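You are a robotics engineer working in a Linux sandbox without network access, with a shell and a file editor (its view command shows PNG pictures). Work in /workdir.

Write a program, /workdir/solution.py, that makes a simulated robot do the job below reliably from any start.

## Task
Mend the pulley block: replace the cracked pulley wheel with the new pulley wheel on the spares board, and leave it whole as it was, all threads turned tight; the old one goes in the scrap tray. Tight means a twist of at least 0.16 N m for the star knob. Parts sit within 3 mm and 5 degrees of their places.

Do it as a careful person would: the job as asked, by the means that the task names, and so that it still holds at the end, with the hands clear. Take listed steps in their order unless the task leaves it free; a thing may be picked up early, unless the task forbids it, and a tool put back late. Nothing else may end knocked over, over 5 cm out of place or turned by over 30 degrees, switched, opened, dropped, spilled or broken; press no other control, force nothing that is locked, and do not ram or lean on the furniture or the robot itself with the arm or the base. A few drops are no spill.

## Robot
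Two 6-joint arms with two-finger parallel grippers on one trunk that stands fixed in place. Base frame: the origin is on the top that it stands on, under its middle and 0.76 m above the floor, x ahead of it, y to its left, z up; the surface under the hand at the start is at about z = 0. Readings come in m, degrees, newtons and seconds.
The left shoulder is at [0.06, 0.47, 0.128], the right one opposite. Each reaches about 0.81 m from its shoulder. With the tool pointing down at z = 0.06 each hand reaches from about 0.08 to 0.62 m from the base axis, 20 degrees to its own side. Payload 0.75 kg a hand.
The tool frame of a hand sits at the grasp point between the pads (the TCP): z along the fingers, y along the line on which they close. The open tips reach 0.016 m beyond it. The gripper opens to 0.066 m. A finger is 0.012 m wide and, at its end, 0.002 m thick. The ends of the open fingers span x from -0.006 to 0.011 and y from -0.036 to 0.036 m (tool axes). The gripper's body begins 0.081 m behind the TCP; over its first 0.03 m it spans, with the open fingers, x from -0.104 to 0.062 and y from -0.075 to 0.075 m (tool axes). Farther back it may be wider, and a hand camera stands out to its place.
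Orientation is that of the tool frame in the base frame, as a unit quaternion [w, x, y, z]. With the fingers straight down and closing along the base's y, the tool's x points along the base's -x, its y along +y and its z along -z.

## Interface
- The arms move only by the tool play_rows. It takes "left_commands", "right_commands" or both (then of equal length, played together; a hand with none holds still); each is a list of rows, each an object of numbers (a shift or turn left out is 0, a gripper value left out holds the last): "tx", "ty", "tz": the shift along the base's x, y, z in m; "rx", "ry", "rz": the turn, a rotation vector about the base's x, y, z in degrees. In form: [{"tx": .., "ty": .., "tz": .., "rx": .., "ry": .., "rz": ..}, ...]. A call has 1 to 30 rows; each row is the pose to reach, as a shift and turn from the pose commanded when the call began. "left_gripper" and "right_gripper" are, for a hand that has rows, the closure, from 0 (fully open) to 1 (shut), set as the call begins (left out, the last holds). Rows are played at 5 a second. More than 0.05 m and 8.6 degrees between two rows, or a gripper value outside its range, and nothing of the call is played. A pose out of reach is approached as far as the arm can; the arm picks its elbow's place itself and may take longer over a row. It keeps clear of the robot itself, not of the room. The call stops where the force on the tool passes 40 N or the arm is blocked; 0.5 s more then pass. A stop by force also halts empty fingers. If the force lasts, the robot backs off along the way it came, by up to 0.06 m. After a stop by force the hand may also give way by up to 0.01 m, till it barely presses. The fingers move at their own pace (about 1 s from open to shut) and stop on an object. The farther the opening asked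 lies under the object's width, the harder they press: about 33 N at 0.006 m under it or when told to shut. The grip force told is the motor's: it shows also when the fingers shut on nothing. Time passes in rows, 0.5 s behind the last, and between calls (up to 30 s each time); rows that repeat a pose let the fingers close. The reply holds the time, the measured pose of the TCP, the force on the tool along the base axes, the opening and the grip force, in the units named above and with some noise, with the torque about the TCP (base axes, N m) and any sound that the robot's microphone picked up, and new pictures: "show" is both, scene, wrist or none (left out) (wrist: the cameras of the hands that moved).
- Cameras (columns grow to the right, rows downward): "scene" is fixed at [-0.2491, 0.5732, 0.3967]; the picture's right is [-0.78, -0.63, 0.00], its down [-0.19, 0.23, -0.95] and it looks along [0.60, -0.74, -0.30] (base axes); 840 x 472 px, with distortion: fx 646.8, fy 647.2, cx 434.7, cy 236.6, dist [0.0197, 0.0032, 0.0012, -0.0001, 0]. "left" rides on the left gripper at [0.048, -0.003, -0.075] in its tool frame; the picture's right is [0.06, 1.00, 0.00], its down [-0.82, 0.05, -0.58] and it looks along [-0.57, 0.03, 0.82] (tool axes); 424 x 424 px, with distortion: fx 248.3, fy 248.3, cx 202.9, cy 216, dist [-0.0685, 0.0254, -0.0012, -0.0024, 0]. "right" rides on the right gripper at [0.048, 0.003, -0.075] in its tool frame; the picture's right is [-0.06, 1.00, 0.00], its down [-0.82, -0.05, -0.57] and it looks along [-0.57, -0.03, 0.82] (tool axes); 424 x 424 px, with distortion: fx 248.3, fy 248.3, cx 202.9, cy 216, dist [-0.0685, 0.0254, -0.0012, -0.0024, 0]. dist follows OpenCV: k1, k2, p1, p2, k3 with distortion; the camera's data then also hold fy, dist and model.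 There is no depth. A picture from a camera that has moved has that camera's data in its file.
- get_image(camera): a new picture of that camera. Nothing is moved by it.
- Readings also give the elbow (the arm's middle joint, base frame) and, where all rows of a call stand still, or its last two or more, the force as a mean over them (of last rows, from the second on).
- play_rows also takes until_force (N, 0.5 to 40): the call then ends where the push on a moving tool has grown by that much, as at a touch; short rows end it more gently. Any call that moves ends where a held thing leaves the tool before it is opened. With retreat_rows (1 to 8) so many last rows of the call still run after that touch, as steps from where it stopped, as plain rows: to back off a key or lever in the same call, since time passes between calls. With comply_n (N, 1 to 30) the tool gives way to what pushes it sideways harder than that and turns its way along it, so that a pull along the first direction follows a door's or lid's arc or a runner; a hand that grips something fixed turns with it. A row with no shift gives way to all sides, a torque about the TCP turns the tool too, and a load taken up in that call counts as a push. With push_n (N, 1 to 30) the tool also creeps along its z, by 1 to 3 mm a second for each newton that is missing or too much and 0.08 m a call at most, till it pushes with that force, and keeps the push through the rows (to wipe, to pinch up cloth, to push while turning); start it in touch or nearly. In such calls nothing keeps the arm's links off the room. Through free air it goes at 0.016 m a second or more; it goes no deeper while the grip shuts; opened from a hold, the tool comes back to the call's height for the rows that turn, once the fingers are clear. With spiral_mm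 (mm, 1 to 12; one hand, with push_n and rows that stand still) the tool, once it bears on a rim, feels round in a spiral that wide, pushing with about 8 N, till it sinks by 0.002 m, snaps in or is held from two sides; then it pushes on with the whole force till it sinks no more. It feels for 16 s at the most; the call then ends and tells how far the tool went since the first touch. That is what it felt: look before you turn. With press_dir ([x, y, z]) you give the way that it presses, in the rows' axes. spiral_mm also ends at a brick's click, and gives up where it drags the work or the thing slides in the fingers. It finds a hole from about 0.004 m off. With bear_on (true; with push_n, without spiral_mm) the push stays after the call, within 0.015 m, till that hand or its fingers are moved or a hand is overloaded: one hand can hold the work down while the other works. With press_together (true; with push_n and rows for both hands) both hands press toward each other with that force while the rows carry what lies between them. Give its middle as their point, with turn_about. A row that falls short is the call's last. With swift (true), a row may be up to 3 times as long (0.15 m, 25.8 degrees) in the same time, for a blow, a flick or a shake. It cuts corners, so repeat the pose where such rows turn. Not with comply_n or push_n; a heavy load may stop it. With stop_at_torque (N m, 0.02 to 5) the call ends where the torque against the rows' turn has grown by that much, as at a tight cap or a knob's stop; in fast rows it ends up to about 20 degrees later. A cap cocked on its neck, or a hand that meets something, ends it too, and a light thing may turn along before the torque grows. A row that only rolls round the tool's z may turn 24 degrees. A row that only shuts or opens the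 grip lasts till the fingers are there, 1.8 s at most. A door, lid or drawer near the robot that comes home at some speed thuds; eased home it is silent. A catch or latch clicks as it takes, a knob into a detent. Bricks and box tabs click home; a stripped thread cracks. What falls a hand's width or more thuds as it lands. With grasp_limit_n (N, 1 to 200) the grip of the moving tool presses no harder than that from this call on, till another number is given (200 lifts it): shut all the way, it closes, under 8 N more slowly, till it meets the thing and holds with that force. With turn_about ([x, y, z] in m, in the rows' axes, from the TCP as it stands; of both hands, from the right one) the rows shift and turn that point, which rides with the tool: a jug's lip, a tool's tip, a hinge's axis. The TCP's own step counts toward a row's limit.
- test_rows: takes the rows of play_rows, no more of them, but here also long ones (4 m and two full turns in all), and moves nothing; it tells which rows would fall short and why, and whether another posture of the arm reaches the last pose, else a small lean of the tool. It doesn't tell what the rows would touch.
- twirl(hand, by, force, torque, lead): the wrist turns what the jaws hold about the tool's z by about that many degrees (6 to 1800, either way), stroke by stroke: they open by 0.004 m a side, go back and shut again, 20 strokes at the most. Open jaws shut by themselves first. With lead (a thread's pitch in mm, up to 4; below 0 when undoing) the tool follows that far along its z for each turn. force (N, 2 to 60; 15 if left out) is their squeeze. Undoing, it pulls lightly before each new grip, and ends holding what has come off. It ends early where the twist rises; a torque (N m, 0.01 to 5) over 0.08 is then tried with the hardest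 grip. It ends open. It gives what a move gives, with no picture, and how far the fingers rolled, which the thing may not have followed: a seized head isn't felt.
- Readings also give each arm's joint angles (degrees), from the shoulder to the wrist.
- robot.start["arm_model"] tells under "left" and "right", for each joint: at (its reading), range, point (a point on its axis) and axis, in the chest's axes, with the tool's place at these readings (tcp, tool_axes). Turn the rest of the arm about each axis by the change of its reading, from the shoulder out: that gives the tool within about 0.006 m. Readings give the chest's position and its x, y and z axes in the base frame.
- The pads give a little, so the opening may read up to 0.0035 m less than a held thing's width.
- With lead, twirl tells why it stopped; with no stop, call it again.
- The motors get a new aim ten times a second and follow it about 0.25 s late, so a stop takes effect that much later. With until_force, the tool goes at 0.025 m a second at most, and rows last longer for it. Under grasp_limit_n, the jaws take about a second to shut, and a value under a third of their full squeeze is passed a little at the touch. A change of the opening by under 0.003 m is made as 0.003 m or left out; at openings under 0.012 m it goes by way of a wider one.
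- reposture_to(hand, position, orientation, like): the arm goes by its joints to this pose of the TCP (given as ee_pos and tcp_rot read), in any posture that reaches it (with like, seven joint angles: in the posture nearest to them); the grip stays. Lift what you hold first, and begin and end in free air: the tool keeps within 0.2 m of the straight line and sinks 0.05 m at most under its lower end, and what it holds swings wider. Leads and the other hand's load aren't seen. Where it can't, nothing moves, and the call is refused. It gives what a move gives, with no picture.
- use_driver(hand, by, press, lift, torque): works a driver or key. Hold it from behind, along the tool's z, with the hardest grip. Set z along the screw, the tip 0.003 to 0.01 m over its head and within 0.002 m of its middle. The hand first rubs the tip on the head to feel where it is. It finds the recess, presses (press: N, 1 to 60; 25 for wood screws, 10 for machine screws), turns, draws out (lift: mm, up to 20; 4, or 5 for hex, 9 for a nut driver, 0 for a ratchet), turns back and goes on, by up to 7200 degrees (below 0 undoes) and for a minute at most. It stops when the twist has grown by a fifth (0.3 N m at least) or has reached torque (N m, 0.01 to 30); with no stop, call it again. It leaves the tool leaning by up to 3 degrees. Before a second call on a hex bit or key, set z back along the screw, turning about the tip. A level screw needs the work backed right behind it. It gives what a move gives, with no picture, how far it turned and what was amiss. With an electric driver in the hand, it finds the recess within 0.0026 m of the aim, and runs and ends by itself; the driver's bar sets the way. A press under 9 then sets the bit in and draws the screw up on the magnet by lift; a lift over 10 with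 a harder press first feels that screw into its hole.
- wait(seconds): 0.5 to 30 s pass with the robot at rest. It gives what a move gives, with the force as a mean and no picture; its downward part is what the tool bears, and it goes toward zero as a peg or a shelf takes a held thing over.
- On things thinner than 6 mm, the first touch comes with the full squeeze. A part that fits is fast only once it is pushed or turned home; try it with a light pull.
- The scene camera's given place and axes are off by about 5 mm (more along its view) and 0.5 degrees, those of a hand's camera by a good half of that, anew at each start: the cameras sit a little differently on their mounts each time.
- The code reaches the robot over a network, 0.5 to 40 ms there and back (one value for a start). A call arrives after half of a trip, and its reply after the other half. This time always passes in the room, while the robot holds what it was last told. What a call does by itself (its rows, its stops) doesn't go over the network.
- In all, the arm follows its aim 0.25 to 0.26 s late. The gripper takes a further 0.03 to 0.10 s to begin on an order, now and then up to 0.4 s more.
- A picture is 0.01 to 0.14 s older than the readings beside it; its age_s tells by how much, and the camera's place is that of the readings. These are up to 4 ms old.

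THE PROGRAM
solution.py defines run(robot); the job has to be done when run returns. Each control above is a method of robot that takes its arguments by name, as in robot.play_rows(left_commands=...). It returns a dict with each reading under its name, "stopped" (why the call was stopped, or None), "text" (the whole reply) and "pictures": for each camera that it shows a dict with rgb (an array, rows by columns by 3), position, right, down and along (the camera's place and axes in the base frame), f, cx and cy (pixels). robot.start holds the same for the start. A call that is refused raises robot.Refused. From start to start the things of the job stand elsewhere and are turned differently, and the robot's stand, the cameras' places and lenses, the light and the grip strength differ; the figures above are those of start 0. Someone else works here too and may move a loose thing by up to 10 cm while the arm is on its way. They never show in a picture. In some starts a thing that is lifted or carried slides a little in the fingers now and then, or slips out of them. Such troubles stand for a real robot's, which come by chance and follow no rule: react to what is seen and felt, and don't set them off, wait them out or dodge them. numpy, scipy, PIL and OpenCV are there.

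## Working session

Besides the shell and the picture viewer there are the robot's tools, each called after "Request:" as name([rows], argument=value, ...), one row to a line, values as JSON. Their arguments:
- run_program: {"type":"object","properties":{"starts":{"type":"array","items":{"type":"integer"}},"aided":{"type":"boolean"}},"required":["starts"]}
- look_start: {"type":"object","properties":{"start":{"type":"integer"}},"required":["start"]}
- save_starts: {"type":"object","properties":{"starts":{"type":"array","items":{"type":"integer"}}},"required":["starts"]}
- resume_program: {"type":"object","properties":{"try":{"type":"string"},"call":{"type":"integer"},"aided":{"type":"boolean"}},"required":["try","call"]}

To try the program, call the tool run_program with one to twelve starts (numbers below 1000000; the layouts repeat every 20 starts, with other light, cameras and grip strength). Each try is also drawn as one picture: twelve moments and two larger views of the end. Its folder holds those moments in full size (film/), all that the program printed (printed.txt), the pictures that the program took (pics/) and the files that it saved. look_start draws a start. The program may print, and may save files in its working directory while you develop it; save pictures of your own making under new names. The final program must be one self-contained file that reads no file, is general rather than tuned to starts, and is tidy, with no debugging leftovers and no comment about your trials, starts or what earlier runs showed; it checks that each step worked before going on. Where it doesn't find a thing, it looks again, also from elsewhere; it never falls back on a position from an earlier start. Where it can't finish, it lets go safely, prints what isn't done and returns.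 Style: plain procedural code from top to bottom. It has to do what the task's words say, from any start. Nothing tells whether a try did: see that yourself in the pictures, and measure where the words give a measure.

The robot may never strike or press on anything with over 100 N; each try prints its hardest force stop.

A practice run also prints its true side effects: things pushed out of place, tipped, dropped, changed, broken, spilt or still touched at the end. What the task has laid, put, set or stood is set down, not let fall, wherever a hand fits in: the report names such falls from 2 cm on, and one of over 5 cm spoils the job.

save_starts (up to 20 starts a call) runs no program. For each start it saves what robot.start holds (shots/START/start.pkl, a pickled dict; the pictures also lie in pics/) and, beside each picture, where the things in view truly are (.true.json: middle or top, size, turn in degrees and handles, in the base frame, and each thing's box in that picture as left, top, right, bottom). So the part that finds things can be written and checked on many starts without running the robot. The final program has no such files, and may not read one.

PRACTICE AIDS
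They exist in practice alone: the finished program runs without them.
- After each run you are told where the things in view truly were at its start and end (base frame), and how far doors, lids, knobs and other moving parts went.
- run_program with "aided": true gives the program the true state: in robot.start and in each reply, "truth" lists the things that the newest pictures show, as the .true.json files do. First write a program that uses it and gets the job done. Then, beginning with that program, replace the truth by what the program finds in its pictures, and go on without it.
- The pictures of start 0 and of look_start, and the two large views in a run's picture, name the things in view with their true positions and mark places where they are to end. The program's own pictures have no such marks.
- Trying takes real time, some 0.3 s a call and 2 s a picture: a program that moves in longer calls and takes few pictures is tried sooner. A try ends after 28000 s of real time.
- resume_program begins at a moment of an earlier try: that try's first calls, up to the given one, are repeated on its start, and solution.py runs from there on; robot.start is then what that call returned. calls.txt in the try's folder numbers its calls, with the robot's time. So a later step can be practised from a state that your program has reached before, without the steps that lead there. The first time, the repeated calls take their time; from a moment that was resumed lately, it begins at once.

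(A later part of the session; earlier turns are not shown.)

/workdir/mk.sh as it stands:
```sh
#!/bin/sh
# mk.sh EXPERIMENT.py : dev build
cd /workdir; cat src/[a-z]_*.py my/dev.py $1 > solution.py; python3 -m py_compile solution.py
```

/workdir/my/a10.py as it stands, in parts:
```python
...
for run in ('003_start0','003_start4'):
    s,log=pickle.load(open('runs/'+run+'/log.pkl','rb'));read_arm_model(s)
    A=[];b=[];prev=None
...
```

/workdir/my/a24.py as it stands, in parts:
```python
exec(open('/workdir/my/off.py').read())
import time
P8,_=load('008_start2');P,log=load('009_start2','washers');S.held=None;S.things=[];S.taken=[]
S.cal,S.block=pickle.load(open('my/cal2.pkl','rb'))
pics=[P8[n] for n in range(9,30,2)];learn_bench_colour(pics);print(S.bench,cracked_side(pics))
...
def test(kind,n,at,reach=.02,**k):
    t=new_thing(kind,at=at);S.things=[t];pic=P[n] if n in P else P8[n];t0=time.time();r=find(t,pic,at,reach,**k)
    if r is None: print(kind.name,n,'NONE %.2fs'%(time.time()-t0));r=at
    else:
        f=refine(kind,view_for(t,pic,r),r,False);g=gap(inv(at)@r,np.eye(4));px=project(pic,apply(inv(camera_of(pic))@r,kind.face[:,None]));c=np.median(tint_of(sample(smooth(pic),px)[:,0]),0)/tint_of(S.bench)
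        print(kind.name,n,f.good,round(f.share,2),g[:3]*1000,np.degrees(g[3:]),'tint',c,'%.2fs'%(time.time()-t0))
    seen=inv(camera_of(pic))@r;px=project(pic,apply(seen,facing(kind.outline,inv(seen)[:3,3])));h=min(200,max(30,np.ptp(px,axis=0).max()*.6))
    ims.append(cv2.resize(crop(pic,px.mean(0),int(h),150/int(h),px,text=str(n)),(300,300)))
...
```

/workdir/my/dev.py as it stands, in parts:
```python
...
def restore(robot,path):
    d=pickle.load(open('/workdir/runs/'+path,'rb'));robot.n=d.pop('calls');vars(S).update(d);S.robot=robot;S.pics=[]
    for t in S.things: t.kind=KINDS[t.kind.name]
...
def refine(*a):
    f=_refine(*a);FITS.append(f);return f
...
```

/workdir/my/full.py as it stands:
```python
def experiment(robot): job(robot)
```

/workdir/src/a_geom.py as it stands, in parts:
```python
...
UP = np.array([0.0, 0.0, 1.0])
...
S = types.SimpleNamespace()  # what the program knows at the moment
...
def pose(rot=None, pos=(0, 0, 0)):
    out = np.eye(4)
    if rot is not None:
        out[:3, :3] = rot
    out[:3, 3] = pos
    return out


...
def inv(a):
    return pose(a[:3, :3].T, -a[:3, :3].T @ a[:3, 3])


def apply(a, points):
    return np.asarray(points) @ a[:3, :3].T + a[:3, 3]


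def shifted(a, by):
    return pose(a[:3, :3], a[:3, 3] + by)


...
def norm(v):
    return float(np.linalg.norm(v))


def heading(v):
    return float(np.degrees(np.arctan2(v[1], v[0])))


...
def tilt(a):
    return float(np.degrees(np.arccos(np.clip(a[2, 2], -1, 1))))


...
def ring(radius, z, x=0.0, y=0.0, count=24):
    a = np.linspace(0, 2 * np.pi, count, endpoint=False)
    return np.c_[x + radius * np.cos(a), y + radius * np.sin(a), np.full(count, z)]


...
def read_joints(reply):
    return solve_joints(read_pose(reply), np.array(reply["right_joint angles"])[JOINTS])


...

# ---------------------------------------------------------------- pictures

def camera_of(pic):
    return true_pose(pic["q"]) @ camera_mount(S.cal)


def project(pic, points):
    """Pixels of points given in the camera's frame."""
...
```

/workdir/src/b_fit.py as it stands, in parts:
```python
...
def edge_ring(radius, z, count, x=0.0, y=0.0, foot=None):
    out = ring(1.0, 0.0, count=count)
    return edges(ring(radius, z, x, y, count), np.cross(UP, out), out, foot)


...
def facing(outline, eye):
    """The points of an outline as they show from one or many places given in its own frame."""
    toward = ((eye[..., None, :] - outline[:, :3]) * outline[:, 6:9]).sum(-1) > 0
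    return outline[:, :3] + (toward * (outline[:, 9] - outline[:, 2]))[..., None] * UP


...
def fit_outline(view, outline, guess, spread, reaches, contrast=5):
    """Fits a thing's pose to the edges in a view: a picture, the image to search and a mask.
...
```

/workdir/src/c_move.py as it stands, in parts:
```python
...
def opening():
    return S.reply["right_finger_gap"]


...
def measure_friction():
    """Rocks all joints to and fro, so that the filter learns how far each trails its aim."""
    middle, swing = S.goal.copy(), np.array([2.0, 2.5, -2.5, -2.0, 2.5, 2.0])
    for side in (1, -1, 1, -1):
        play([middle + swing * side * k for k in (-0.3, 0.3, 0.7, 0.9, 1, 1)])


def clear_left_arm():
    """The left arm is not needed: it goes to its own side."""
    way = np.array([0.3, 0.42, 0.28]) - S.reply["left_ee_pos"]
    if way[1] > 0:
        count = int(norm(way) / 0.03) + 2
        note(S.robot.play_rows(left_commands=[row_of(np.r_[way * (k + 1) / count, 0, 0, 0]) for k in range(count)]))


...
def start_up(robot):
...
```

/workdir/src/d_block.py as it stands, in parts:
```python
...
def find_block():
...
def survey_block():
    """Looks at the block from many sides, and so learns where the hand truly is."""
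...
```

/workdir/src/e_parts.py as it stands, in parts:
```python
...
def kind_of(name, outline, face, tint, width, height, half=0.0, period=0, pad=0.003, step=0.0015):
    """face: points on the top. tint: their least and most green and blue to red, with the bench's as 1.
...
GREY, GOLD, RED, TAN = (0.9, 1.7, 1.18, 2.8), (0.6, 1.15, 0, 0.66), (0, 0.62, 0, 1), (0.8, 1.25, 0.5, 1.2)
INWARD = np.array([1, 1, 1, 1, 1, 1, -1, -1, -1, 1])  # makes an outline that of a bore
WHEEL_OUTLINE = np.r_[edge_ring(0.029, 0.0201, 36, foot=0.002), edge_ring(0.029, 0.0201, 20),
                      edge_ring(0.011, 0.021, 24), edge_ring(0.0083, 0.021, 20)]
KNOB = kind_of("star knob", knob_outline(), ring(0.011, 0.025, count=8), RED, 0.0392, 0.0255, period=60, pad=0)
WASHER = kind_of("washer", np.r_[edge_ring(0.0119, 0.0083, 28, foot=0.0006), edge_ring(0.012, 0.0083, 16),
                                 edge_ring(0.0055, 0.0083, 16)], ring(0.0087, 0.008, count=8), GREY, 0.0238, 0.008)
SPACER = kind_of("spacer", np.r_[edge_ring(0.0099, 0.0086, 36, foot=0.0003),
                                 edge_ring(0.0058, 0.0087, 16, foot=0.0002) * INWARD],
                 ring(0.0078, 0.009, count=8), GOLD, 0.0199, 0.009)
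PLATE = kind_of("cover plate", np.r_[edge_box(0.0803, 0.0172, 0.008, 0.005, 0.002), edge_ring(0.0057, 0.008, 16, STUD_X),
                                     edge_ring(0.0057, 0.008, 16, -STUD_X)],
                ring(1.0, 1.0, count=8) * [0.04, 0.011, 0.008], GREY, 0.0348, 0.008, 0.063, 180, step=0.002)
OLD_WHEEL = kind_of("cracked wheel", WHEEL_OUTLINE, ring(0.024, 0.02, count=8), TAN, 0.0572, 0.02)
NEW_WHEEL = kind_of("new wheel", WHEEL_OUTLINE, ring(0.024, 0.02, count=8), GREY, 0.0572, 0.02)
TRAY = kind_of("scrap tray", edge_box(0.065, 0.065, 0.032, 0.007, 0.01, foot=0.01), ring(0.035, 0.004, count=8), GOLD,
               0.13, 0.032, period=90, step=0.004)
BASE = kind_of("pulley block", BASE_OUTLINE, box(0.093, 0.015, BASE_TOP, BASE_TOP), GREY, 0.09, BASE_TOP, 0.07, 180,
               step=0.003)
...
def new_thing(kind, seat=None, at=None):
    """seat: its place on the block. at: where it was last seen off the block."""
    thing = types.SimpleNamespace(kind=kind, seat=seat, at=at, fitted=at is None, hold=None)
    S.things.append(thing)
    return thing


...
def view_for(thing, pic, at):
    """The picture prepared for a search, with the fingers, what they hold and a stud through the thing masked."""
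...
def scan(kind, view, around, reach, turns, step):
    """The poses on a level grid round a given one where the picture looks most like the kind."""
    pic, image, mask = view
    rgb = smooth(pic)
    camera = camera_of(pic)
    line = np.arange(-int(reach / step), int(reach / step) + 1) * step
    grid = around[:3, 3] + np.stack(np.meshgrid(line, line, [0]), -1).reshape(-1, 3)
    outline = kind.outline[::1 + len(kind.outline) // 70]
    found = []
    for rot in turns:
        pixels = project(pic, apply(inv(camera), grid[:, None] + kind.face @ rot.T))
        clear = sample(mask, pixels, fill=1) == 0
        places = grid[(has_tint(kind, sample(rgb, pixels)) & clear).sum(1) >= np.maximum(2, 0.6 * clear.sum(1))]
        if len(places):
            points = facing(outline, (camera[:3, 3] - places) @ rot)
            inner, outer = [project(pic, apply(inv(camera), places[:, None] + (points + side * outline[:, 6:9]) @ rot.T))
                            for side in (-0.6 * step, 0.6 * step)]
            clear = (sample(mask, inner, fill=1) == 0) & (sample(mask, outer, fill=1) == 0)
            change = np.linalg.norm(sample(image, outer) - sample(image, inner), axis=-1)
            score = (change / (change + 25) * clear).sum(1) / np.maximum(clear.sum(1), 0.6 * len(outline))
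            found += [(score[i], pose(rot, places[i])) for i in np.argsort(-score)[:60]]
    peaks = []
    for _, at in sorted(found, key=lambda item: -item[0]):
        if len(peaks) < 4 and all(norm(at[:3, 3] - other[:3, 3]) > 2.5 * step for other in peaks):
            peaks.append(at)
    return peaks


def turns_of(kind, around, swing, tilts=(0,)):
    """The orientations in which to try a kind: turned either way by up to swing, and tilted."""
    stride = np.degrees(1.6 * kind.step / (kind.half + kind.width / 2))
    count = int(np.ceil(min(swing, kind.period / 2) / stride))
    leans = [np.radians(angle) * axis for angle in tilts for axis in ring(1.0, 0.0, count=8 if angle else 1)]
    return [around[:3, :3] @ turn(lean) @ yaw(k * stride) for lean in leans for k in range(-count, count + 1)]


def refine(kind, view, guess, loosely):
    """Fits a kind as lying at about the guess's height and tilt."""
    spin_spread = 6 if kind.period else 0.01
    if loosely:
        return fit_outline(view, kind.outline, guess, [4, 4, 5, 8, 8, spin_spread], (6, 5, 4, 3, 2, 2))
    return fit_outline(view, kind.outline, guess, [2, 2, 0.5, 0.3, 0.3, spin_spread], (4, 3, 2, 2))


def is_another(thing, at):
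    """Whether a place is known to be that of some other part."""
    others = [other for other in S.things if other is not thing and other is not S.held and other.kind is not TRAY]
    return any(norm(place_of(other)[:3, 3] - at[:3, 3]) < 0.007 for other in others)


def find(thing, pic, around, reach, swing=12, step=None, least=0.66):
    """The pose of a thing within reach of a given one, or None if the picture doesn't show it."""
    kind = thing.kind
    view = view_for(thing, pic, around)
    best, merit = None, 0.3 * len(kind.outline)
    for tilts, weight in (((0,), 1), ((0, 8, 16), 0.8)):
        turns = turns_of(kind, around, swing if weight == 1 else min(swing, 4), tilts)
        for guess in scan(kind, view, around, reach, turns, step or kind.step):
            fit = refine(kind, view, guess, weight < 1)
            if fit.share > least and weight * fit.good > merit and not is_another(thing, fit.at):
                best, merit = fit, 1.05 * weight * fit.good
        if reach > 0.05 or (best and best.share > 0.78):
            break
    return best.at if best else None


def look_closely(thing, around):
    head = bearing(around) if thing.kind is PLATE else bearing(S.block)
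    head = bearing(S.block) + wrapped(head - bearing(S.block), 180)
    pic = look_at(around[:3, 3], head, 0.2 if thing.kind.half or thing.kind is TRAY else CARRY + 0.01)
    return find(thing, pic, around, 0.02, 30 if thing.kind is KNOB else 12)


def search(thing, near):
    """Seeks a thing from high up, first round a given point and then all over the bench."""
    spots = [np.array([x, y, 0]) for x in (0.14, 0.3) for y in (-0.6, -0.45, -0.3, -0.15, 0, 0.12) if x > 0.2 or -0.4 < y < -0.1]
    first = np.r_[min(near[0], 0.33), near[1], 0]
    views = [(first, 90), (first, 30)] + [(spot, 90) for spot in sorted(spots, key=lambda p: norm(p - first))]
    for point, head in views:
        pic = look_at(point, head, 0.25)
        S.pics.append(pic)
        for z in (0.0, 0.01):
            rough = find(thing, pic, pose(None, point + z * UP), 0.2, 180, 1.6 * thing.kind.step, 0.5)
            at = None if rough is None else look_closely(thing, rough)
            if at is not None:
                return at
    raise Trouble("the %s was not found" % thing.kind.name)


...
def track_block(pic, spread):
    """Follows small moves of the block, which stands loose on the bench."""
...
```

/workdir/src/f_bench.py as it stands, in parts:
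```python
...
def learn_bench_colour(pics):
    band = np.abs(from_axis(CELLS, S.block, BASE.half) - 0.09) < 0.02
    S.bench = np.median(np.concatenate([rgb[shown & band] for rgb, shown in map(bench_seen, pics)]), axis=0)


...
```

View /workdir/my/z.png

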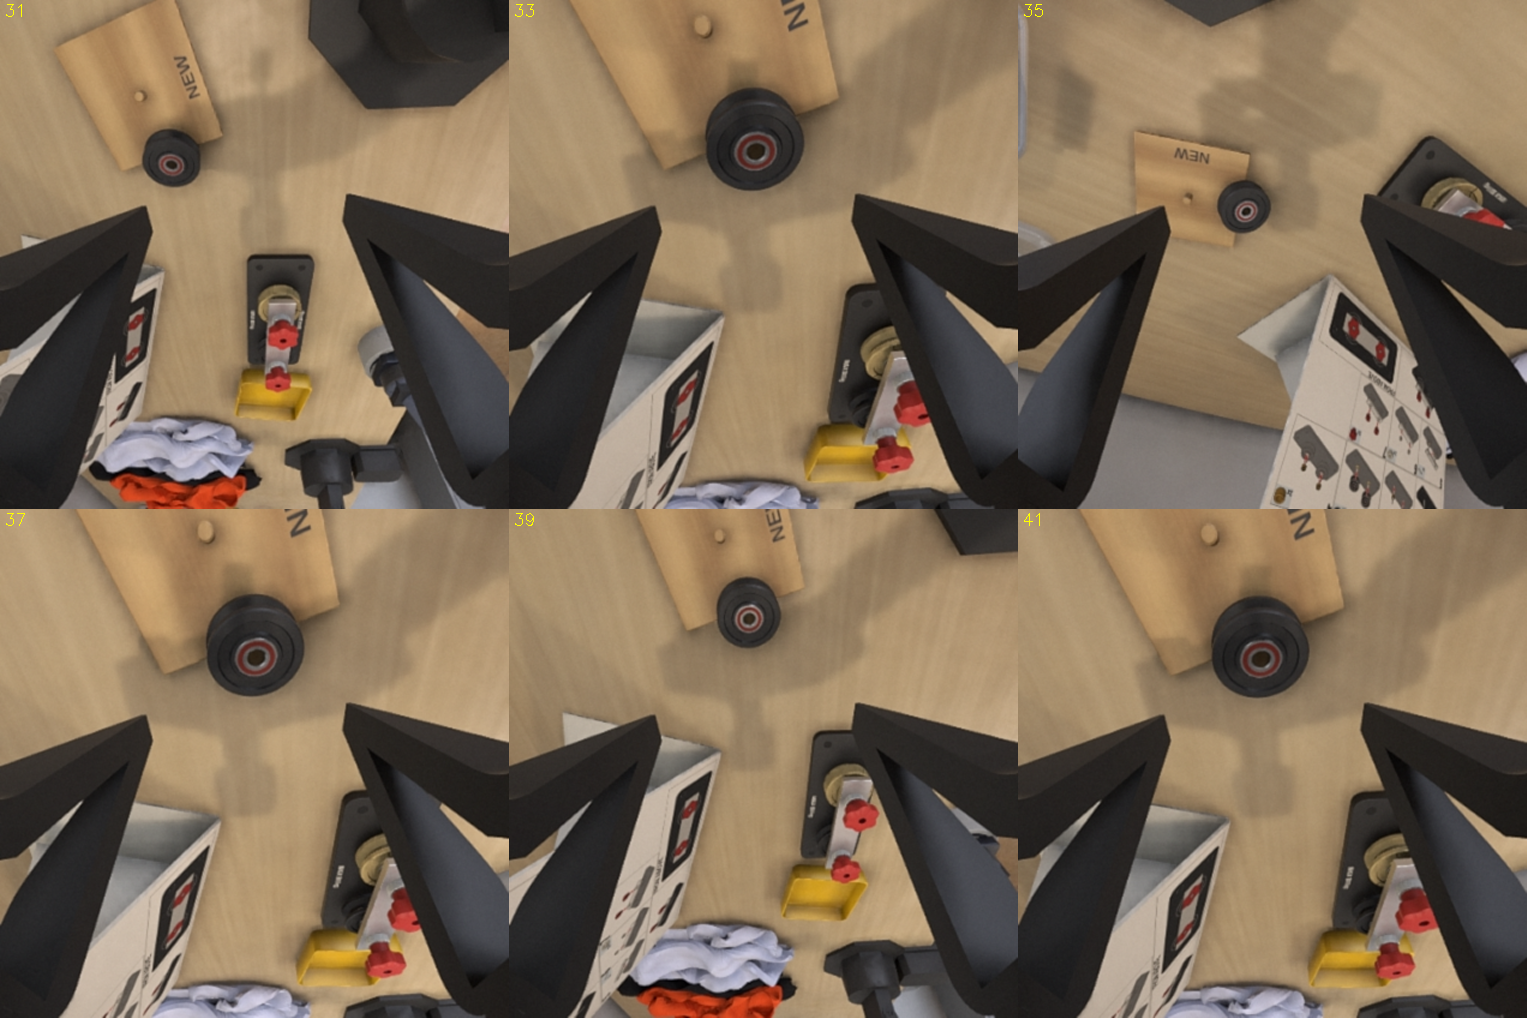

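```bash
cd /workdir && cat > my/off.py <<'E'
import glob,pickle,sys,time
for f in sorted(glob.glob('/workdir/src/[a-z]_*.py')): exec(open(f).read())
np.set_printoptions(precision=2,suppress=True,linewidth=200)
KINDS={k.name:k for k in (KNOB,WASHER,SPACER,PLATE,OLD_WHEEL,NEW_WHEEL,TRAY,BASE)}
def load(run,ck=None):
    st,log=pickle.load(open('/workdir/runs/'+run+'/log.pkl','rb'))
    f='/workdir/runs/'+run+'/ck_%s.pkl'%ck if ck else sorted(glob.glob('/workdir/runs/'+run+'/ck_*.pkl'))[0]
    vars(S).update(pickle.load(open(f,'rb')))
    for t in getattr(S,'things',[]): t.kind=KINDS[t.kind.name]
    P={n:dict(r['pictures']['right'],q=read_joints(r),opening=r['right_finger_gap'],reply=r) for n,_,_,r in log if 'right' in r.get('pictures',{})}
    return P,log
class Replay:
    def __init__(s,st,log): s.start=st;s.log=log;s.n=0;s.Refused=KeyError
    def __getattr__(s,name):
        def g(**k):
            s.n+=1;return s.log[s.n-1][3]
        return g
def replay_start(run):
    st,log=pickle.load(open('/workdir/runs/'+run+'/log.pkl','rb'))
    start_up(Replay(st,log));clear_left_arm();find_block();measure_friction();pics=survey_block();learn_bench_colour(pics)
    P={n:dict(r['pictures']['right'],q=read_joints(r),opening=r['right_finger_gap'],reply=r) for n,_,_,r in log if 'right' in r.get('pictures',{})}
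    return P,log
def truth(name,r):
    t=r.get('truth',[]);t=t['things'] if isinstance(t,dict) else t
    return [(x['centre'],x['yaw'],x['tilt']) for x in t if x['name']==name]
def crop(pic,mid,half=60,sc=3,pts=(),pts2=(),text=''):
    x,y=int(mid[0])-half,int(mid[1])-half
    im=cv2.warpAffine(pic['rgb'][...,::-1].copy(),np.array([[sc,0,-x*sc],[0,sc,-y*sc]],float),(int(2*half*sc),int(2*half*sc)),flags=cv2.INTER_CUBIC)
    for P,c in ((pts,(0,255,0)),(pts2,(255,0,255))):
        for p in P: cv2.circle(im,(int(round((p[0]-x)*sc)),int(round((p[1]-y)*sc))),1,c,-1)
    cv2.putText(im,text,(3,14),0,.45,(0,255,255),1)
    return im
def outline_px(kind,pic,at):
    seen=inv(camera_of(pic))@at;return project(pic,apply(seen,facing(kind.outline,inv(seen)[:3,3])))
def tile(kind,pic,at,text='',size=300,gamma=1):
    px=outline_px(kind,pic,at);h=min(200,max(24,np.ptp(px,axis=0).max()*.62))
    if gamma!=1: pic=dict(pic,rgb=((pic['rgb']/255)**gamma*255).astype('u1'))
    return cv2.resize(crop(pic,px.mean(0),int(h),size/2/int(h),px,text=text),(size,size))
def sheet(ims,cols,name='/workdir/my/z.png'):
    ims=list(ims)
    while len(ims)%cols: ims.append(ims[0]*0)
    cv2.imwrite(name,np.vstack([np.hstack(ims[i:i+cols]) for i in range(0,len(ims),cols)]))
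E
cat > my/a26.py <<'E'
exec(open('/workdir/my/off.py').read())
P,log=replay_start('010_start2');print(S.block[:3,3])
w=new_thing(NEW_WHEEL,at=pose(None,[.3048,-.3317,0.01]))
ims=[]
for n in (33,41,39):
    pic=P[n];view=view_for(w,pic,w.at);fs=[]
    for g in scan(NEW_WHEEL,view,w.at,.02,turns_of(NEW_WHEEL,w.at,4,(0,8,16)),.0015):
        f=refine(NEW_WHEEL,view,g,True);fs.append(f);print(n,g[:3,3]*1000,g[:2,2],'->',f.good,f.share,apply(f.at,[0,0,.01])*1000,tilt(f.at),heading(f.at[:,2]))
    f=max(fs,key=lambda f:f.good);ims.append(tile(NEW_WHEEL,pic,f.at,size=500,gamma=.6))
sheet(ims,3)
E
python3 my/a26.py
```

```text
[ 0.2  -0.08  0.  ]
33 [ 307.8 -333.2   10. ] [-0.19  0.19] -> 67 0.67 [ 305.7  -330.96   16.65] 12.920325691941384 111.7143211207387
33 [ 303.3 -331.7   10. ] [ 0.14 -0.  ] -> 57 0.57 [ 305.56 -331.47   16.91] 2.1681979558428672 -13.580543651409794
33 [ 307.8 -328.7   10. ] [-0.19 -0.19] -> 56 0.56 [ 306.21 -331.4    17.17] 8.20654981928235 -145.22197620118834
33 [ 301.8 -336.2   10. ] [0.19 0.19] -> 56 0.56 [ 305.71 -331.52   16.61] 2.1981261047544876 41.15480157124007
41 [ 303.3 -334.7   10. ] [0.1 0.1] -> 54 0.54 [ 305.13 -331.84   16.7 ] 0.32843190548484325 66.5940867013608
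41 [ 303.3 -330.2   10. ] [ 0.1 -0.1] -> 53 0.53 [ 304.89 -331.73   17.01] 3.255937142218958 -53.064811639122105
41 [ 307.8 -333.2   10. ] [-0.14  0.  ] -> 63 0.63 [ 305.46 -331.77   16.91] 6.063361803715931 -161.8540257151689
41 [ 307.8 -328.7   10. ] [-0.19 -0.19] -> 53 0.53 [ 305.74 -331.62   17.02] 9.216755933479044 -151.1811248615418
39 [ 303.3 -330.2   10. ] [ 0.1 -0.1] -> 70 0.7 [ 304.07 -330.58   19.92] 11.028494790326558 -52.01872067013906
39 [ 307.8 -331.7   10. ] [-0.14  0.  ] -> 71 0.71 [ 305.48 -331.35   19.97] 7.046948748151193 -154.01200515371931
39 [ 304.8 -325.7   10. ] [ 0.   -0.28] -> 72 0.72 [ 304.81 -330.09   20.56] 12.982982991072333 -90.7886183492061
39 [ 304.8 -334.7   10. ] [0.   0.14] -> 73 0.73 [ 304.85 -331.67   20.26] 1.077924074023845 -133.6780818292625
```

View /workdir/my/z.png

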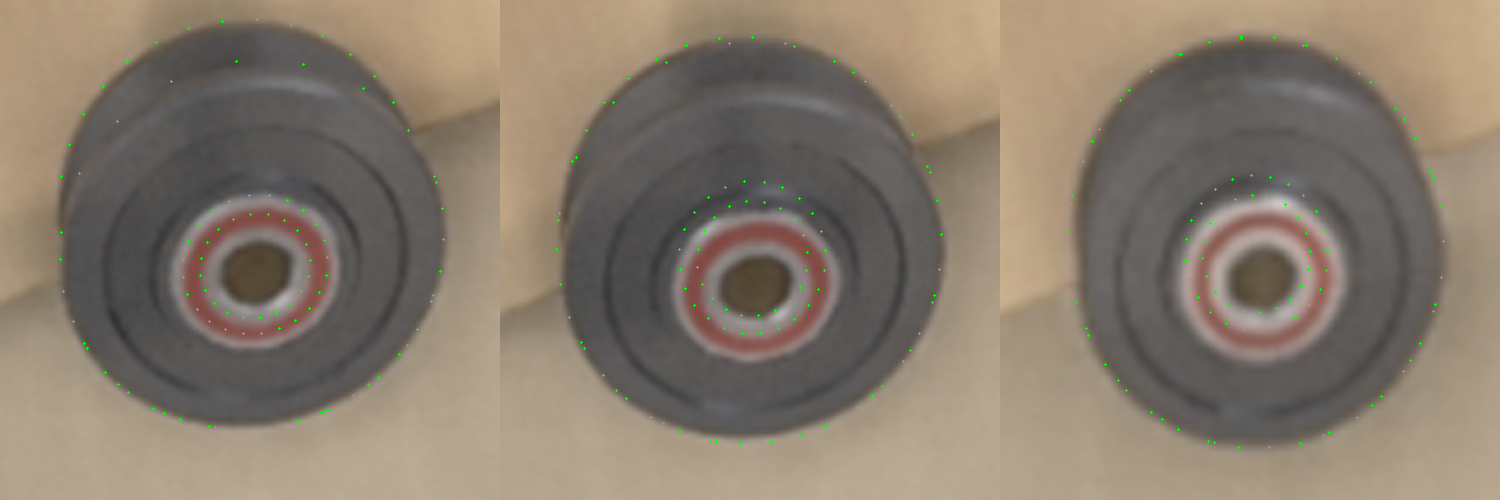

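```bash
cd /workdir && python3 - <<'E'
p='src/e_parts.py';s=open(p).read()
a=s.index('WHEEL_OUTLINE =');b=s.index('KNOB = kind_of')
s=s[:a]+'''WHEEL_OUTLINE = np.concatenate([edge_ring(0.029, 0.0201, 48, foot=0.002)] + [
    edge_ring(radius, 0.021, count) for radius, count in ((0.0131, 20), (0.011, 12), (0.0083, 12), (0.0054, 12))])
'''+s[b:]
s=s.replace('''    grid = around[:3, 3] + np.stack(np.meshgrid(line, line, [0]), -1).reshape(-1, 3)
    outline = kind.outline[::1 + len(kind.outline) // 70]
    found = []
    for rot in turns:
''','''    middle = kind.height / 2 * UP
    middles = apply(around, middle) + np.stack(np.meshgrid(line, line, [0]), -1).reshape(-1, 3)
    outline = kind.outline[::1 + len(kind.outline) // 70]
    found = []
    for rot in turns:
        grid = middles - rot @ middle
''')
s=s.replace('''        if len(peaks) < 4 and all(norm(at[:3, 3] - other[:3, 3]) > 2.5 * step for other in peaks):
''','''        if len(peaks) < 4 and all(norm(apply(at, 2 * middle) - apply(other, 2 * middle)) > 1.5 * step for other in peaks):
''')
s=s.replace("count=8 if angle else 1","count=12 if angle else 1")
a=s.index('def refine(');b=s.index('def is_another')
s=s[:a]+'''def refine(kind, view, guess, rise, lean, reaches):
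    """Fits a kind near a guess, whose height (mm) and tilt (degrees) may be that far off."""
    return fit_outline(view, kind.outline, guess, [3, 3, rise, lean, lean, 6 if kind.period else 0.01], reaches)


'''+s[b:]
a=s.index('    best, merit = None');b=s.index('def look_closely')
s=s[:a]+'''    turns = turns_of(kind, around, swing)
    fits = [refine(kind, view, at, 0.5, 0.3, (4, 3, 2, 2)) for at in scan(kind, view, around, reach, turns, step or kind.step)]
    best = max((fit for fit in fits if not is_another(thing, fit.at)), key=lambda fit: fit.good, default=None)
    if best and best.share < 0.8:
        raised = refine(kind, view, best.at, 8, 0.3, (7, 5, 4, 3)).at
        for at in scan(kind, view, raised, 0.002, turns_of(kind, raised, 0, (0, 7, 14, 21)), 0.001):
            fit = refine(kind, view, at, 4, 6, (3, 2, 2))
            if fit.good > 1.15 * best.good + 3 and fit.share > 0.75:
                best = fit
    return best.at if best and best.share > least and best.good > 0.3 * len(kind.outline) else None


'''+s[b:]
open(p,'w').write(s)
E
cat > my/a26.py <<'E'
exec(open('/workdir/my/off.py').read())
P,log=replay_start('010_start2');print(S.block[:3,3])
w=new_thing(NEW_WHEEL,at=pose(None,[.3048,-.3317,0.0]))
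ims=[]
for n,k in ((33,{}),(41,{}),(37,{}),(39,dict(reach=.2,swing=180,step=.0024,least=.45)),(31,dict(reach=.2,swing=180,step=.0024,least=.45)),(35,dict(reach=.2,swing=180,step=.0024,least=.45))):
    pic=P[n];t=time.time();at=find(w,pic,w.at,**dict(dict(reach=.02),**k))
    if at is None: print(n,None);continue
    f=refine(NEW_WHEEL,view_for(w,pic,at),at,.1,.1,(2,));print(n,f.good,f.share,apply(f.at,[0,0,.01])*1000,tilt(f.at),heading(f.at[:,2]),time.time()-t)
    ims.append(tile(NEW_WHEEL,pic,f.at,size=400,gamma=.6))
sheet(ims,3)
E
python3 my/a26.py; sed -i 's/refine(kind,view_for(t,pic,r),r,False)/refine(kind,view_for(t,pic,r),r,.1,.1,(2,))/' my/a24.py; cp my/z.png my/z3.png; python3 my/a24.py
```

```text
[ 0.2  -0.08  0.  ]
33 None
41 100 0.9615384615384616 [ 305.2  -330.91   16.81] 18.017624971861423 105.29567343576197 0.08931255340576172
37 102 0.9807692307692307 [ 305.25 -330.88   16.7 ] 18.080261467437623 105.29422790687418 0.0928337574005127
39 87 0.8365384615384616 [ 305.   -330.57   16.75] 17.162889990136517 106.5191494398415 0.12915873527526855
31 79 0.7596153846153846 [ 306.54 -329.66   13.28] 16.197697461248364 106.55565984044875 0.12566065788269043
35 78 0.75 [ 307.14 -330.2    13.73] 18.265523853421882 112.30314551963356 0.13468360900878906
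[164.73 139.48 104.77] -0.05
True
washer 240 51 0.85 [-0.39  0.44 -0.08] [0. 0. 0.] tint [1.13 1.38] 0.04s
washer 457 51 0.85 [-0.35  0.24  0.03] [-0.   -0.01 -0.  ] tint [1.13 1.38] 0.04s
washer 232 40 0.82 [-0.35  0.08 -0.14] [-0.01 -0.02  0.  ] tint [1.14 1.4 ] 0.09s
washer 474 NONE 0.08s
washer 216 37 0.84 [0.   0.18 0.14] [ 0.01 -0.01 -0.  ] tint [1.14 1.41] 0.04s
washer 218 40 0.89 [-0.05  0.37  0.24] [-0.01 -0.03 -0.  ] tint [1.14 1.42] 0.04s
washer 482 37 0.84 [0.79 0.46 0.15] [ 0.   -0.01 -0.  ] tint [1.14 1.41] 0.04s
spacer 323 43 0.83 [ 0.03 -0.28  0.04] [-0.   -0.01 -0.  ] tint [0.86 0.37] 0.04s
spacer 395 49 0.94 [ 0.   -0.31 -0.  ] [-0.    0.02  0.  ] tint [0.86 0.34] 0.04s
spacer 315 38 0.9 [ 0.73  0.05 -0.07] [ 0.01 -0.03 -0.  ] tint [0.87 0.31] 0.04s
spacer 410 29 0.67 [-0.1   0.02  0.14] [-0. -0. -0.] tint [0.86 0.31] 0.09s
spacer 301 23 0.68 [-0.94  0.45  0.1 ] [0.   0.01 0.  ] tint [0.88 0.42] 0.08s
spacer 418 27 0.75 [-0.5   1.5   4.07] [  9.84 -16.84   0.01] tint [0.91 0.59] 0.09s
cracked wheel 349 NONE 0.10s
cracked wheel 363 NONE 0.10s
cracked wheel 341 68 0.72 [ 1.13  0.11 -0.12] [-0.02 -0.06  0.  ] tint [1.02 0.92] 0.10s
cracked wheel 380 82 0.88 [-0.    0.15 -1.36] [-0.05 -0.04 -0.  ] tint [1.01 0.92] 0.05s
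cover plate 423 101 1.0 [0.49 0.53 0.07] [-0.01 -0.1   0.3 ] tint [1.17 1.48] 0.10s
cover plate 425 88 0.9 [ 1.37  0.59 -0.47] [ 0.   -0.05  0.15] tint [1.13 1.44] 0.09s
cover plate 285 79 0.91 [-0.18  0.19  0.43] [-0.02 -0.34  0.28] tint [1.13 1.44] 0.06s
cover plate 442 74 0.83 [-0.89 -0.04 -0.55] [ 0.01 -0.07  0.3 ] tint [1.13 1.43] 0.06s
star knob 240 76 1.0 [-0.98 -1.39 -0.06] [ -0.     0.02 -34.33] tint [0.49 0.58] 0.07s
star knob 98 54 0.92 [-0.6  -0.37  1.1 ] [-0.01 -0.08 27.08] tint [0.42 0.51] 0.06s
scrap tray 17 62 0.82 [0.79 2.05 0.39] [ 1.02  1.61 -0.71] tint [0.9  0.36] 0.10s
scrap tray 3 51 0.61 [ 0.49 97.5  -0.17] [  0.04  -0.14 -12.06] tint [0.9  0.34] 0.20s
new wheel 3 NONE 0.16s
spacer 351 41 0.79 [ -5.11 -61.82   0.05] [-0.03 -0.   -0.  ] tint [0.87 0.42] 0.12s
washer 351 60 1.0 [-50.49 -60.9   -0.07] [-0.01 -0.   -0.  ] tint [1.12 1.36] 0.11s
cover plate 351 88 0.99 [  0.19 -90.15  -0.07] [ 0.02 -0.05  0.2 ] tint [1.15 1.48] 3.33s
star knob 351 65 0.86 [ 98.49 -15.42  -0.12] [ -0.01   0.01 -15.72] tint [0.46 0.54] 0.30s
```

View /workdir/my/z3.png

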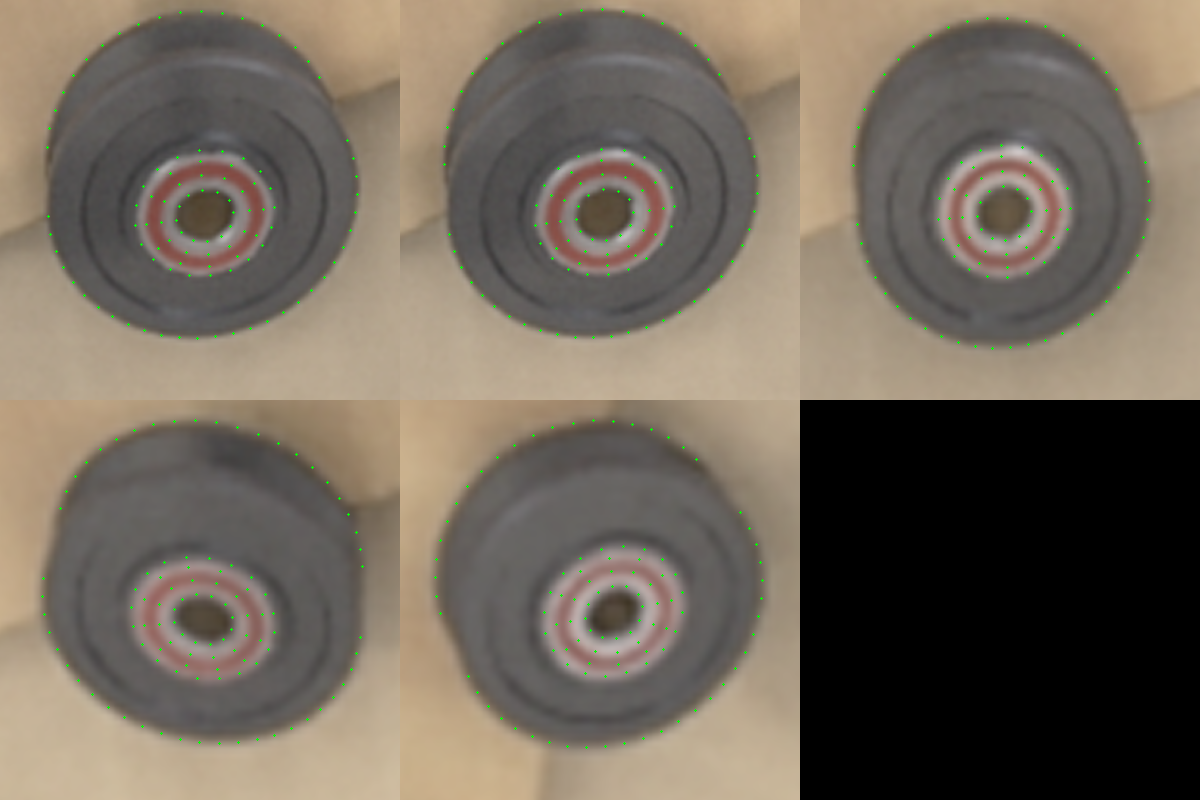

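```bash
cd /workdir && cat > my/a27.py <<'E'
exec(open('/workdir/my/off.py').read())
_r=refine;ims=[]
def refine(kind,view,g,*a):
    f=_r(kind,view,g,*a);print('  ',a,apply(g,[0,0,kind.height/2])*1000,'%.0f %.0f'%(tilt(g),heading(g[:,2])),'->',f.good,'%.2f'%f.share,apply(f.at,[0,0,kind.height/2])*1000,'%.0f %.0f'%(tilt(f.at),heading(f.at[:,2])))
    ims.append(tile(kind,view[0],f.at,size=250,gamma=.7));return f
P,log=replay_start('010_start2')
w=new_thing(NEW_WHEEL,at=pose(None,[.3048,-.3317,0.0]))
find(w,P[33],w.at,.02);ims=ims[:12]+[ims[0]*0]*(12-len(ims))
P,log=load('009_start2','washers');S.held=None;S.things=[];S.cal,S.block=pickle.load(open('my/cal2.pkl','rb'));track_block(P[188],8)
w=new_thing(OLD_WHEEL,at=S.block@pose(None,[-.1,.11,0]));find(w,P[349],w.at,.02)
sheet(ims,6)
E
python3 my/a27.py
```

```text
   (0.5, 0.3, (4, 3, 2, 2)) [ 306.3 -330.2   10. ] 0 0 -> 38 0.37 [ 306.04 -330.21   10.39] 0 96
   (0.5, 0.3, (4, 3, 2, 2)) [ 304.8 -327.2   10. ] 0 0 -> 39 0.38 [ 304.94 -326.69   10.12] 0 15
   (0.5, 0.3, (4, 3, 2, 2)) [ 303.3 -330.2   10. ] 0 0 -> 38 0.37 [ 303.99 -330.28    9.98] 0 127
   (0.5, 0.3, (4, 3, 2, 2)) [ 304.8 -324.2   10. ] 0 0 -> 41 0.39 [ 304.95 -324.92   10.03] 0 -102
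   (8, 0.3, (7, 5, 4, 3)) [ 304.95 -324.92   10.03] 0 -102 -> 44 0.42 [ 305.21 -323.53    1.49] 0 -95
   (4, 6, (3, 2, 2)) [ 306.21 -324.53    1.49] 7 120 -> 55 0.53 [ 305.99 -325.93    3.69] 10 114
   (4, 6, (3, 2, 2)) [ 307.21 -325.53    1.49] 7 90 -> 45 0.43 [ 307.51 -325.93    2.24] 7 86
   (4, 6, (3, 2, 2)) [ 306.21 -324.53    1.49] 14 150 -> 51 0.49 [ 305.85 -324.58    0.21] 13 142
   (4, 6, (3, 2, 2)) [ 307.21 -325.53    1.49] 7 -30 -> 46 0.44 [ 308.1  -325.89    0.73] 6 -45
   (0.5, 0.3, (4, 3, 2, 2)) [  77.41 -177.66   10.  ] 0 0 -> 66 0.63 [  77.04 -177.43    9.59] 0 120
   (0.5, 0.3, (4, 3, 2, 2)) [  75.91 -174.66   10.  ] 0 0 -> 35 0.34 [  76.34 -175.22    9.94] 0 86
   (0.5, 0.3, (4, 3, 2, 2)) [  74.41 -177.66   10.  ] 0 0 -> 35 0.34 [  74.9  -177.11    9.87] 0 160
   (0.5, 0.3, (4, 3, 2, 2)) [  75.91 -180.66   10.  ] 0 0 -> 44 0.42 [  76.31 -179.99    9.98] 0 132
   (8, 0.3, (7, 5, 4, 3)) [  77.04 -177.43    9.59] 0 120 -> 74 0.71 [  77.12 -176.48    6.61] 0 -97
   (4, 6, (3, 2, 2)) [  77.12 -175.48    6.61] 7 -92 -> 69 0.66 [  77.19 -176.01    6.29] 3 -101
   (4, 6, (3, 2, 2)) [  78.12 -175.48    6.61] 21 -122 -> 69 0.66 [  77.9  -175.54    6.81] 22 -125
   (4, 6, (3, 2, 2)) [  76.12 -175.48    6.61] 21 -62 -> 55 0.53 [  76.26 -175.36    6.02] 21 -52
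   (4, 6, (3, 2, 2)) [  77.12 -175.48    6.61] 14 -32 -> 58 0.56 [  76.53 -175.06    4.52] 16 -24
```

View /workdir/my/z.png

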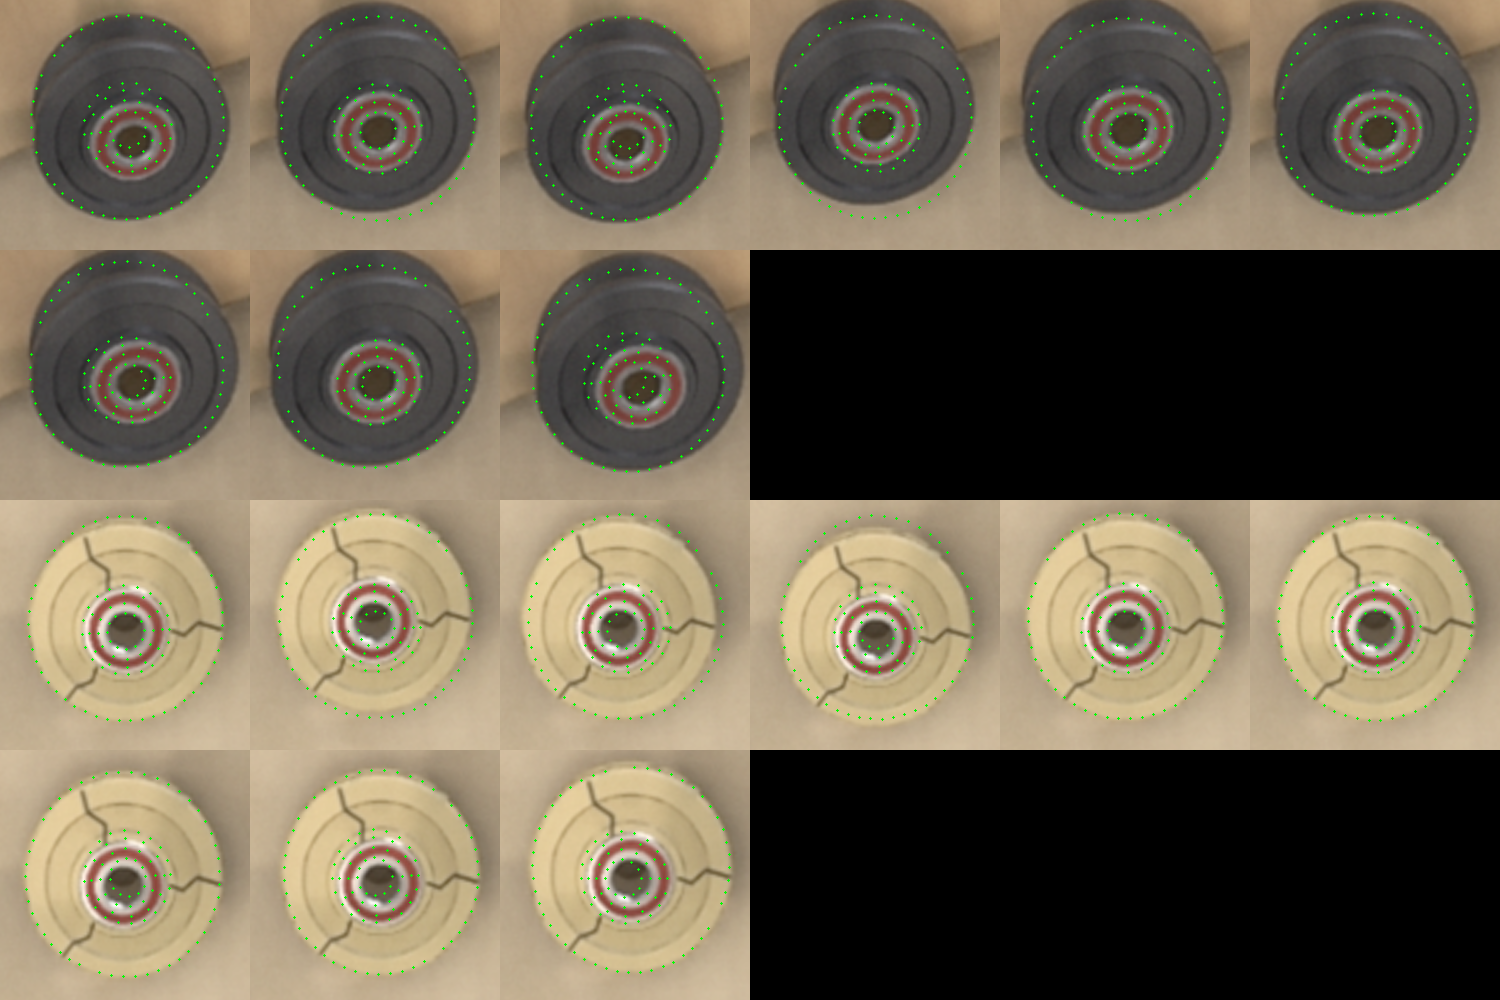

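```bash
cd /workdir && python3 - <<'E'
p='src/e_parts.py';s=open(p).read()
a=s.index('WHEEL_OUTLINE =');b=s.index('KNOB = kind_of')
s=s[:a]+'''WHEEL_OUTLINE = np.r_[edge_ring(0.029, 0.0201, 40, foot=0.002), edge_ring(0.011, 0.021, 20), edge_ring(0.0083, 0.021, 16)]
'''+s[b:]
a=s.index('OLD_WHEEL = kind_of');b=s.index('TRAY = kind_of')
s=s[:a]+'''OLD_WHEEL = kind_of("cracked wheel", np.r_[WHEEL_OUTLINE, edge_ring(0.029, 0.0201, 20)], ring(0.024, 0.02, count=8), TAN,
                    0.0572, 0.02)
NEW_WHEEL = kind_of("new wheel", np.r_[WHEEL_OUTLINE, edge_ring(0.0131, 0.021, 20), edge_ring(0.0054, 0.021, 12)],
                    ring(0.024, 0.02, count=8), GREY, 0.0572, 0.02)
'''+s[b:]
a=s.index('    if best and best.share < 0.8:');b=s.index('    return best.at if best and best.share > least')
s=s[:a]+'''    if best and best.share < 0.8:
        ray, level = camera_of(pic)[:3, 3] - best.at[:3, 3], best
        for lift in np.array([0, 0.1, 0.2]) * kind.width:
            raised = shifted(level.at, ray * lift / ray[2])
            for at in scan(kind, view, raised, 0.08 * kind.width, turns_of(kind, raised, 0, (0, 7, 14, 21)), 0.8 * kind.step):
                fit = refine(kind, view, at, 4, 6, (3, 2, 2))
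                if fit.good > max(best.good, 1.2 * level.good + 3) and fit.share > 0.75:
                    best = fit
'''+s[b:]
open(p,'w').write(s)
E
python3 my/a26.py; python3 my/a24.py
```

```text
[ 0.2  -0.08  0.  ]
33 105 0.9722222222222222 [ 305.64 -330.77   17.22] 18.220287601300488 105.0002608646977 0.21838831901550293
41 105 0.9722222222222222 [ 305.15 -330.86   16.64] 18.16313099009545 104.06364844281497 0.22638678550720215
37 103 0.9537037037037037 [ 305.2  -330.83   16.45] 18.070295387167686 104.25312828441452 0.21280860900878906
39 48 0.4444444444444444 [ 304.39 -327.14    9.99] 0.02414559591379263 -119.55283830732465 0.2579200267791748
31 None
35 54 0.5 [ 308.65 -329.74   10.03] 0.00608448209178195 121.73245972265487 0.2628648281097412
[164.73 139.48 104.77] -0.05
True
washer 240 51 0.85 [-0.39  0.44 -0.08] [0. 0. 0.] tint [1.13 1.38] 0.05s
washer 457 51 0.85 [-0.35  0.24  0.03] [-0.   -0.01 -0.  ] tint [1.13 1.38] 0.05s
washer 232 40 0.82 [-0.35  0.08 -0.14] [-0.01 -0.02  0.  ] tint [1.14 1.4 ] 0.17s
washer 474 NONE 0.17s
washer 216 37 0.84 [0.   0.18 0.14] [ 0.01 -0.01 -0.  ] tint [1.14 1.41] 0.05s
washer 218 40 0.89 [-0.05  0.37  0.24] [-0.01 -0.03 -0.  ] tint [1.14 1.42] 0.05s
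washer 482 37 0.84 [0.79 0.46 0.15] [ 0.   -0.01 -0.  ] tint [1.14 1.41] 0.04s
spacer 323 43 0.83 [ 0.03 -0.28  0.04] [-0.   -0.01 -0.  ] tint [0.86 0.37] 0.04s
spacer 395 49 0.94 [ 0.   -0.31 -0.  ] [-0.    0.02  0.  ] tint [0.86 0.34] 0.04s
spacer 315 38 0.9 [ 0.73  0.05 -0.07] [ 0.01 -0.03 -0.  ] tint [0.87 0.31] 0.04s
spacer 410 29 0.67 [-0.1   0.02  0.14] [-0. -0. -0.] tint [0.86 0.31] 0.16s
spacer 301 23 0.68 [-0.94  0.45  0.1 ] [0.   0.01 0.  ] tint [0.88 0.42] 0.16s
spacer 418 27 0.82 [ 0.31 -0.83  0.17] [-17.62 -13.34   0.51] tint [0.84 0.5 ] 0.16s
cracked wheel 349 83 0.86 [ 0.2   1.86 -0.51] [-0.01  0.02 -0.  ] tint [1.01 0.93] 0.06s
cracked wheel 363 78 0.81 [ 0.22  1.77 -0.12] [-0.02 -0.06  0.  ] tint [1.01 0.91] 0.05s
cracked wheel 341 69 0.84 [ 1.07  0.11 -0.09] [-0.07 -0.04 -0.  ] tint [1.02 0.92] 0.05s
cracked wheel 380 80 0.98 [-0.05  0.12 -1.29] [-0.06 -0.03 -0.  ] tint [1.01 0.92] 0.05s
cover plate 423 101 1.0 [0.49 0.53 0.07] [-0.01 -0.1   0.3 ] tint [1.17 1.48] 0.10s
cover plate 425 88 0.9 [ 1.37  0.59 -0.47] [ 0.   -0.05  0.15] tint [1.13 1.44] 0.11s
cover plate 285 79 0.91 [-0.18  0.19  0.43] [-0.02 -0.34  0.28] tint [1.13 1.44] 0.06s
cover plate 442 74 0.83 [-0.89 -0.04 -0.55] [ 0.01 -0.07  0.3 ] tint [1.13 1.43] 0.06s
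star knob 240 76 1.0 [-0.98 -1.39 -0.06] [ -0.     0.02 -34.33] tint [0.49 0.58] 0.07s
star knob 98 54 0.92 [-0.6  -0.37  1.1 ] [-0.01 -0.08 27.08] tint [0.42 0.51] 0.06s
scrap tray 17 64 0.79 [ 1.99  1.52 -1.54] [ 3.71  6.54 -2.58] tint [0.9  0.36] 0.23s
scrap tray 3 67 0.8 [ -0.87 104.71  -4.82] [  3.19  -5.41 -13.95] tint [0.9  0.34] 0.34s
new wheel 3 NONE 0.29s
spacer 351 41 0.79 [ -5.11 -61.82   0.05] [-0.03 -0.   -0.  ] tint [0.87 0.42] 0.19s
washer 351 60 1.0 [-50.49 -60.9   -0.07] [-0.01 -0.   -0.  ] tint [1.12 1.36] 0.11s
cover plate 351 88 0.99 [  0.19 -90.15  -0.07] [ 0.02 -0.05  0.2 ] tint [1.15 1.48] 3.45s
star knob 351 65 0.86 [ 98.49 -15.42  -0.12] [ -0.01   0.01 -15.72] tint [0.46 0.54] 0.30s
```

```bash
cd /workdir && sed -i 's/0.2, 180, 1.6 \* thing.kind.step, 0.5)/0.2, 180, 1.6 * thing.kind.step, 0.4)/' src/e_parts.py && ./mk.sh my/full.py
```

```text
(no output)
```

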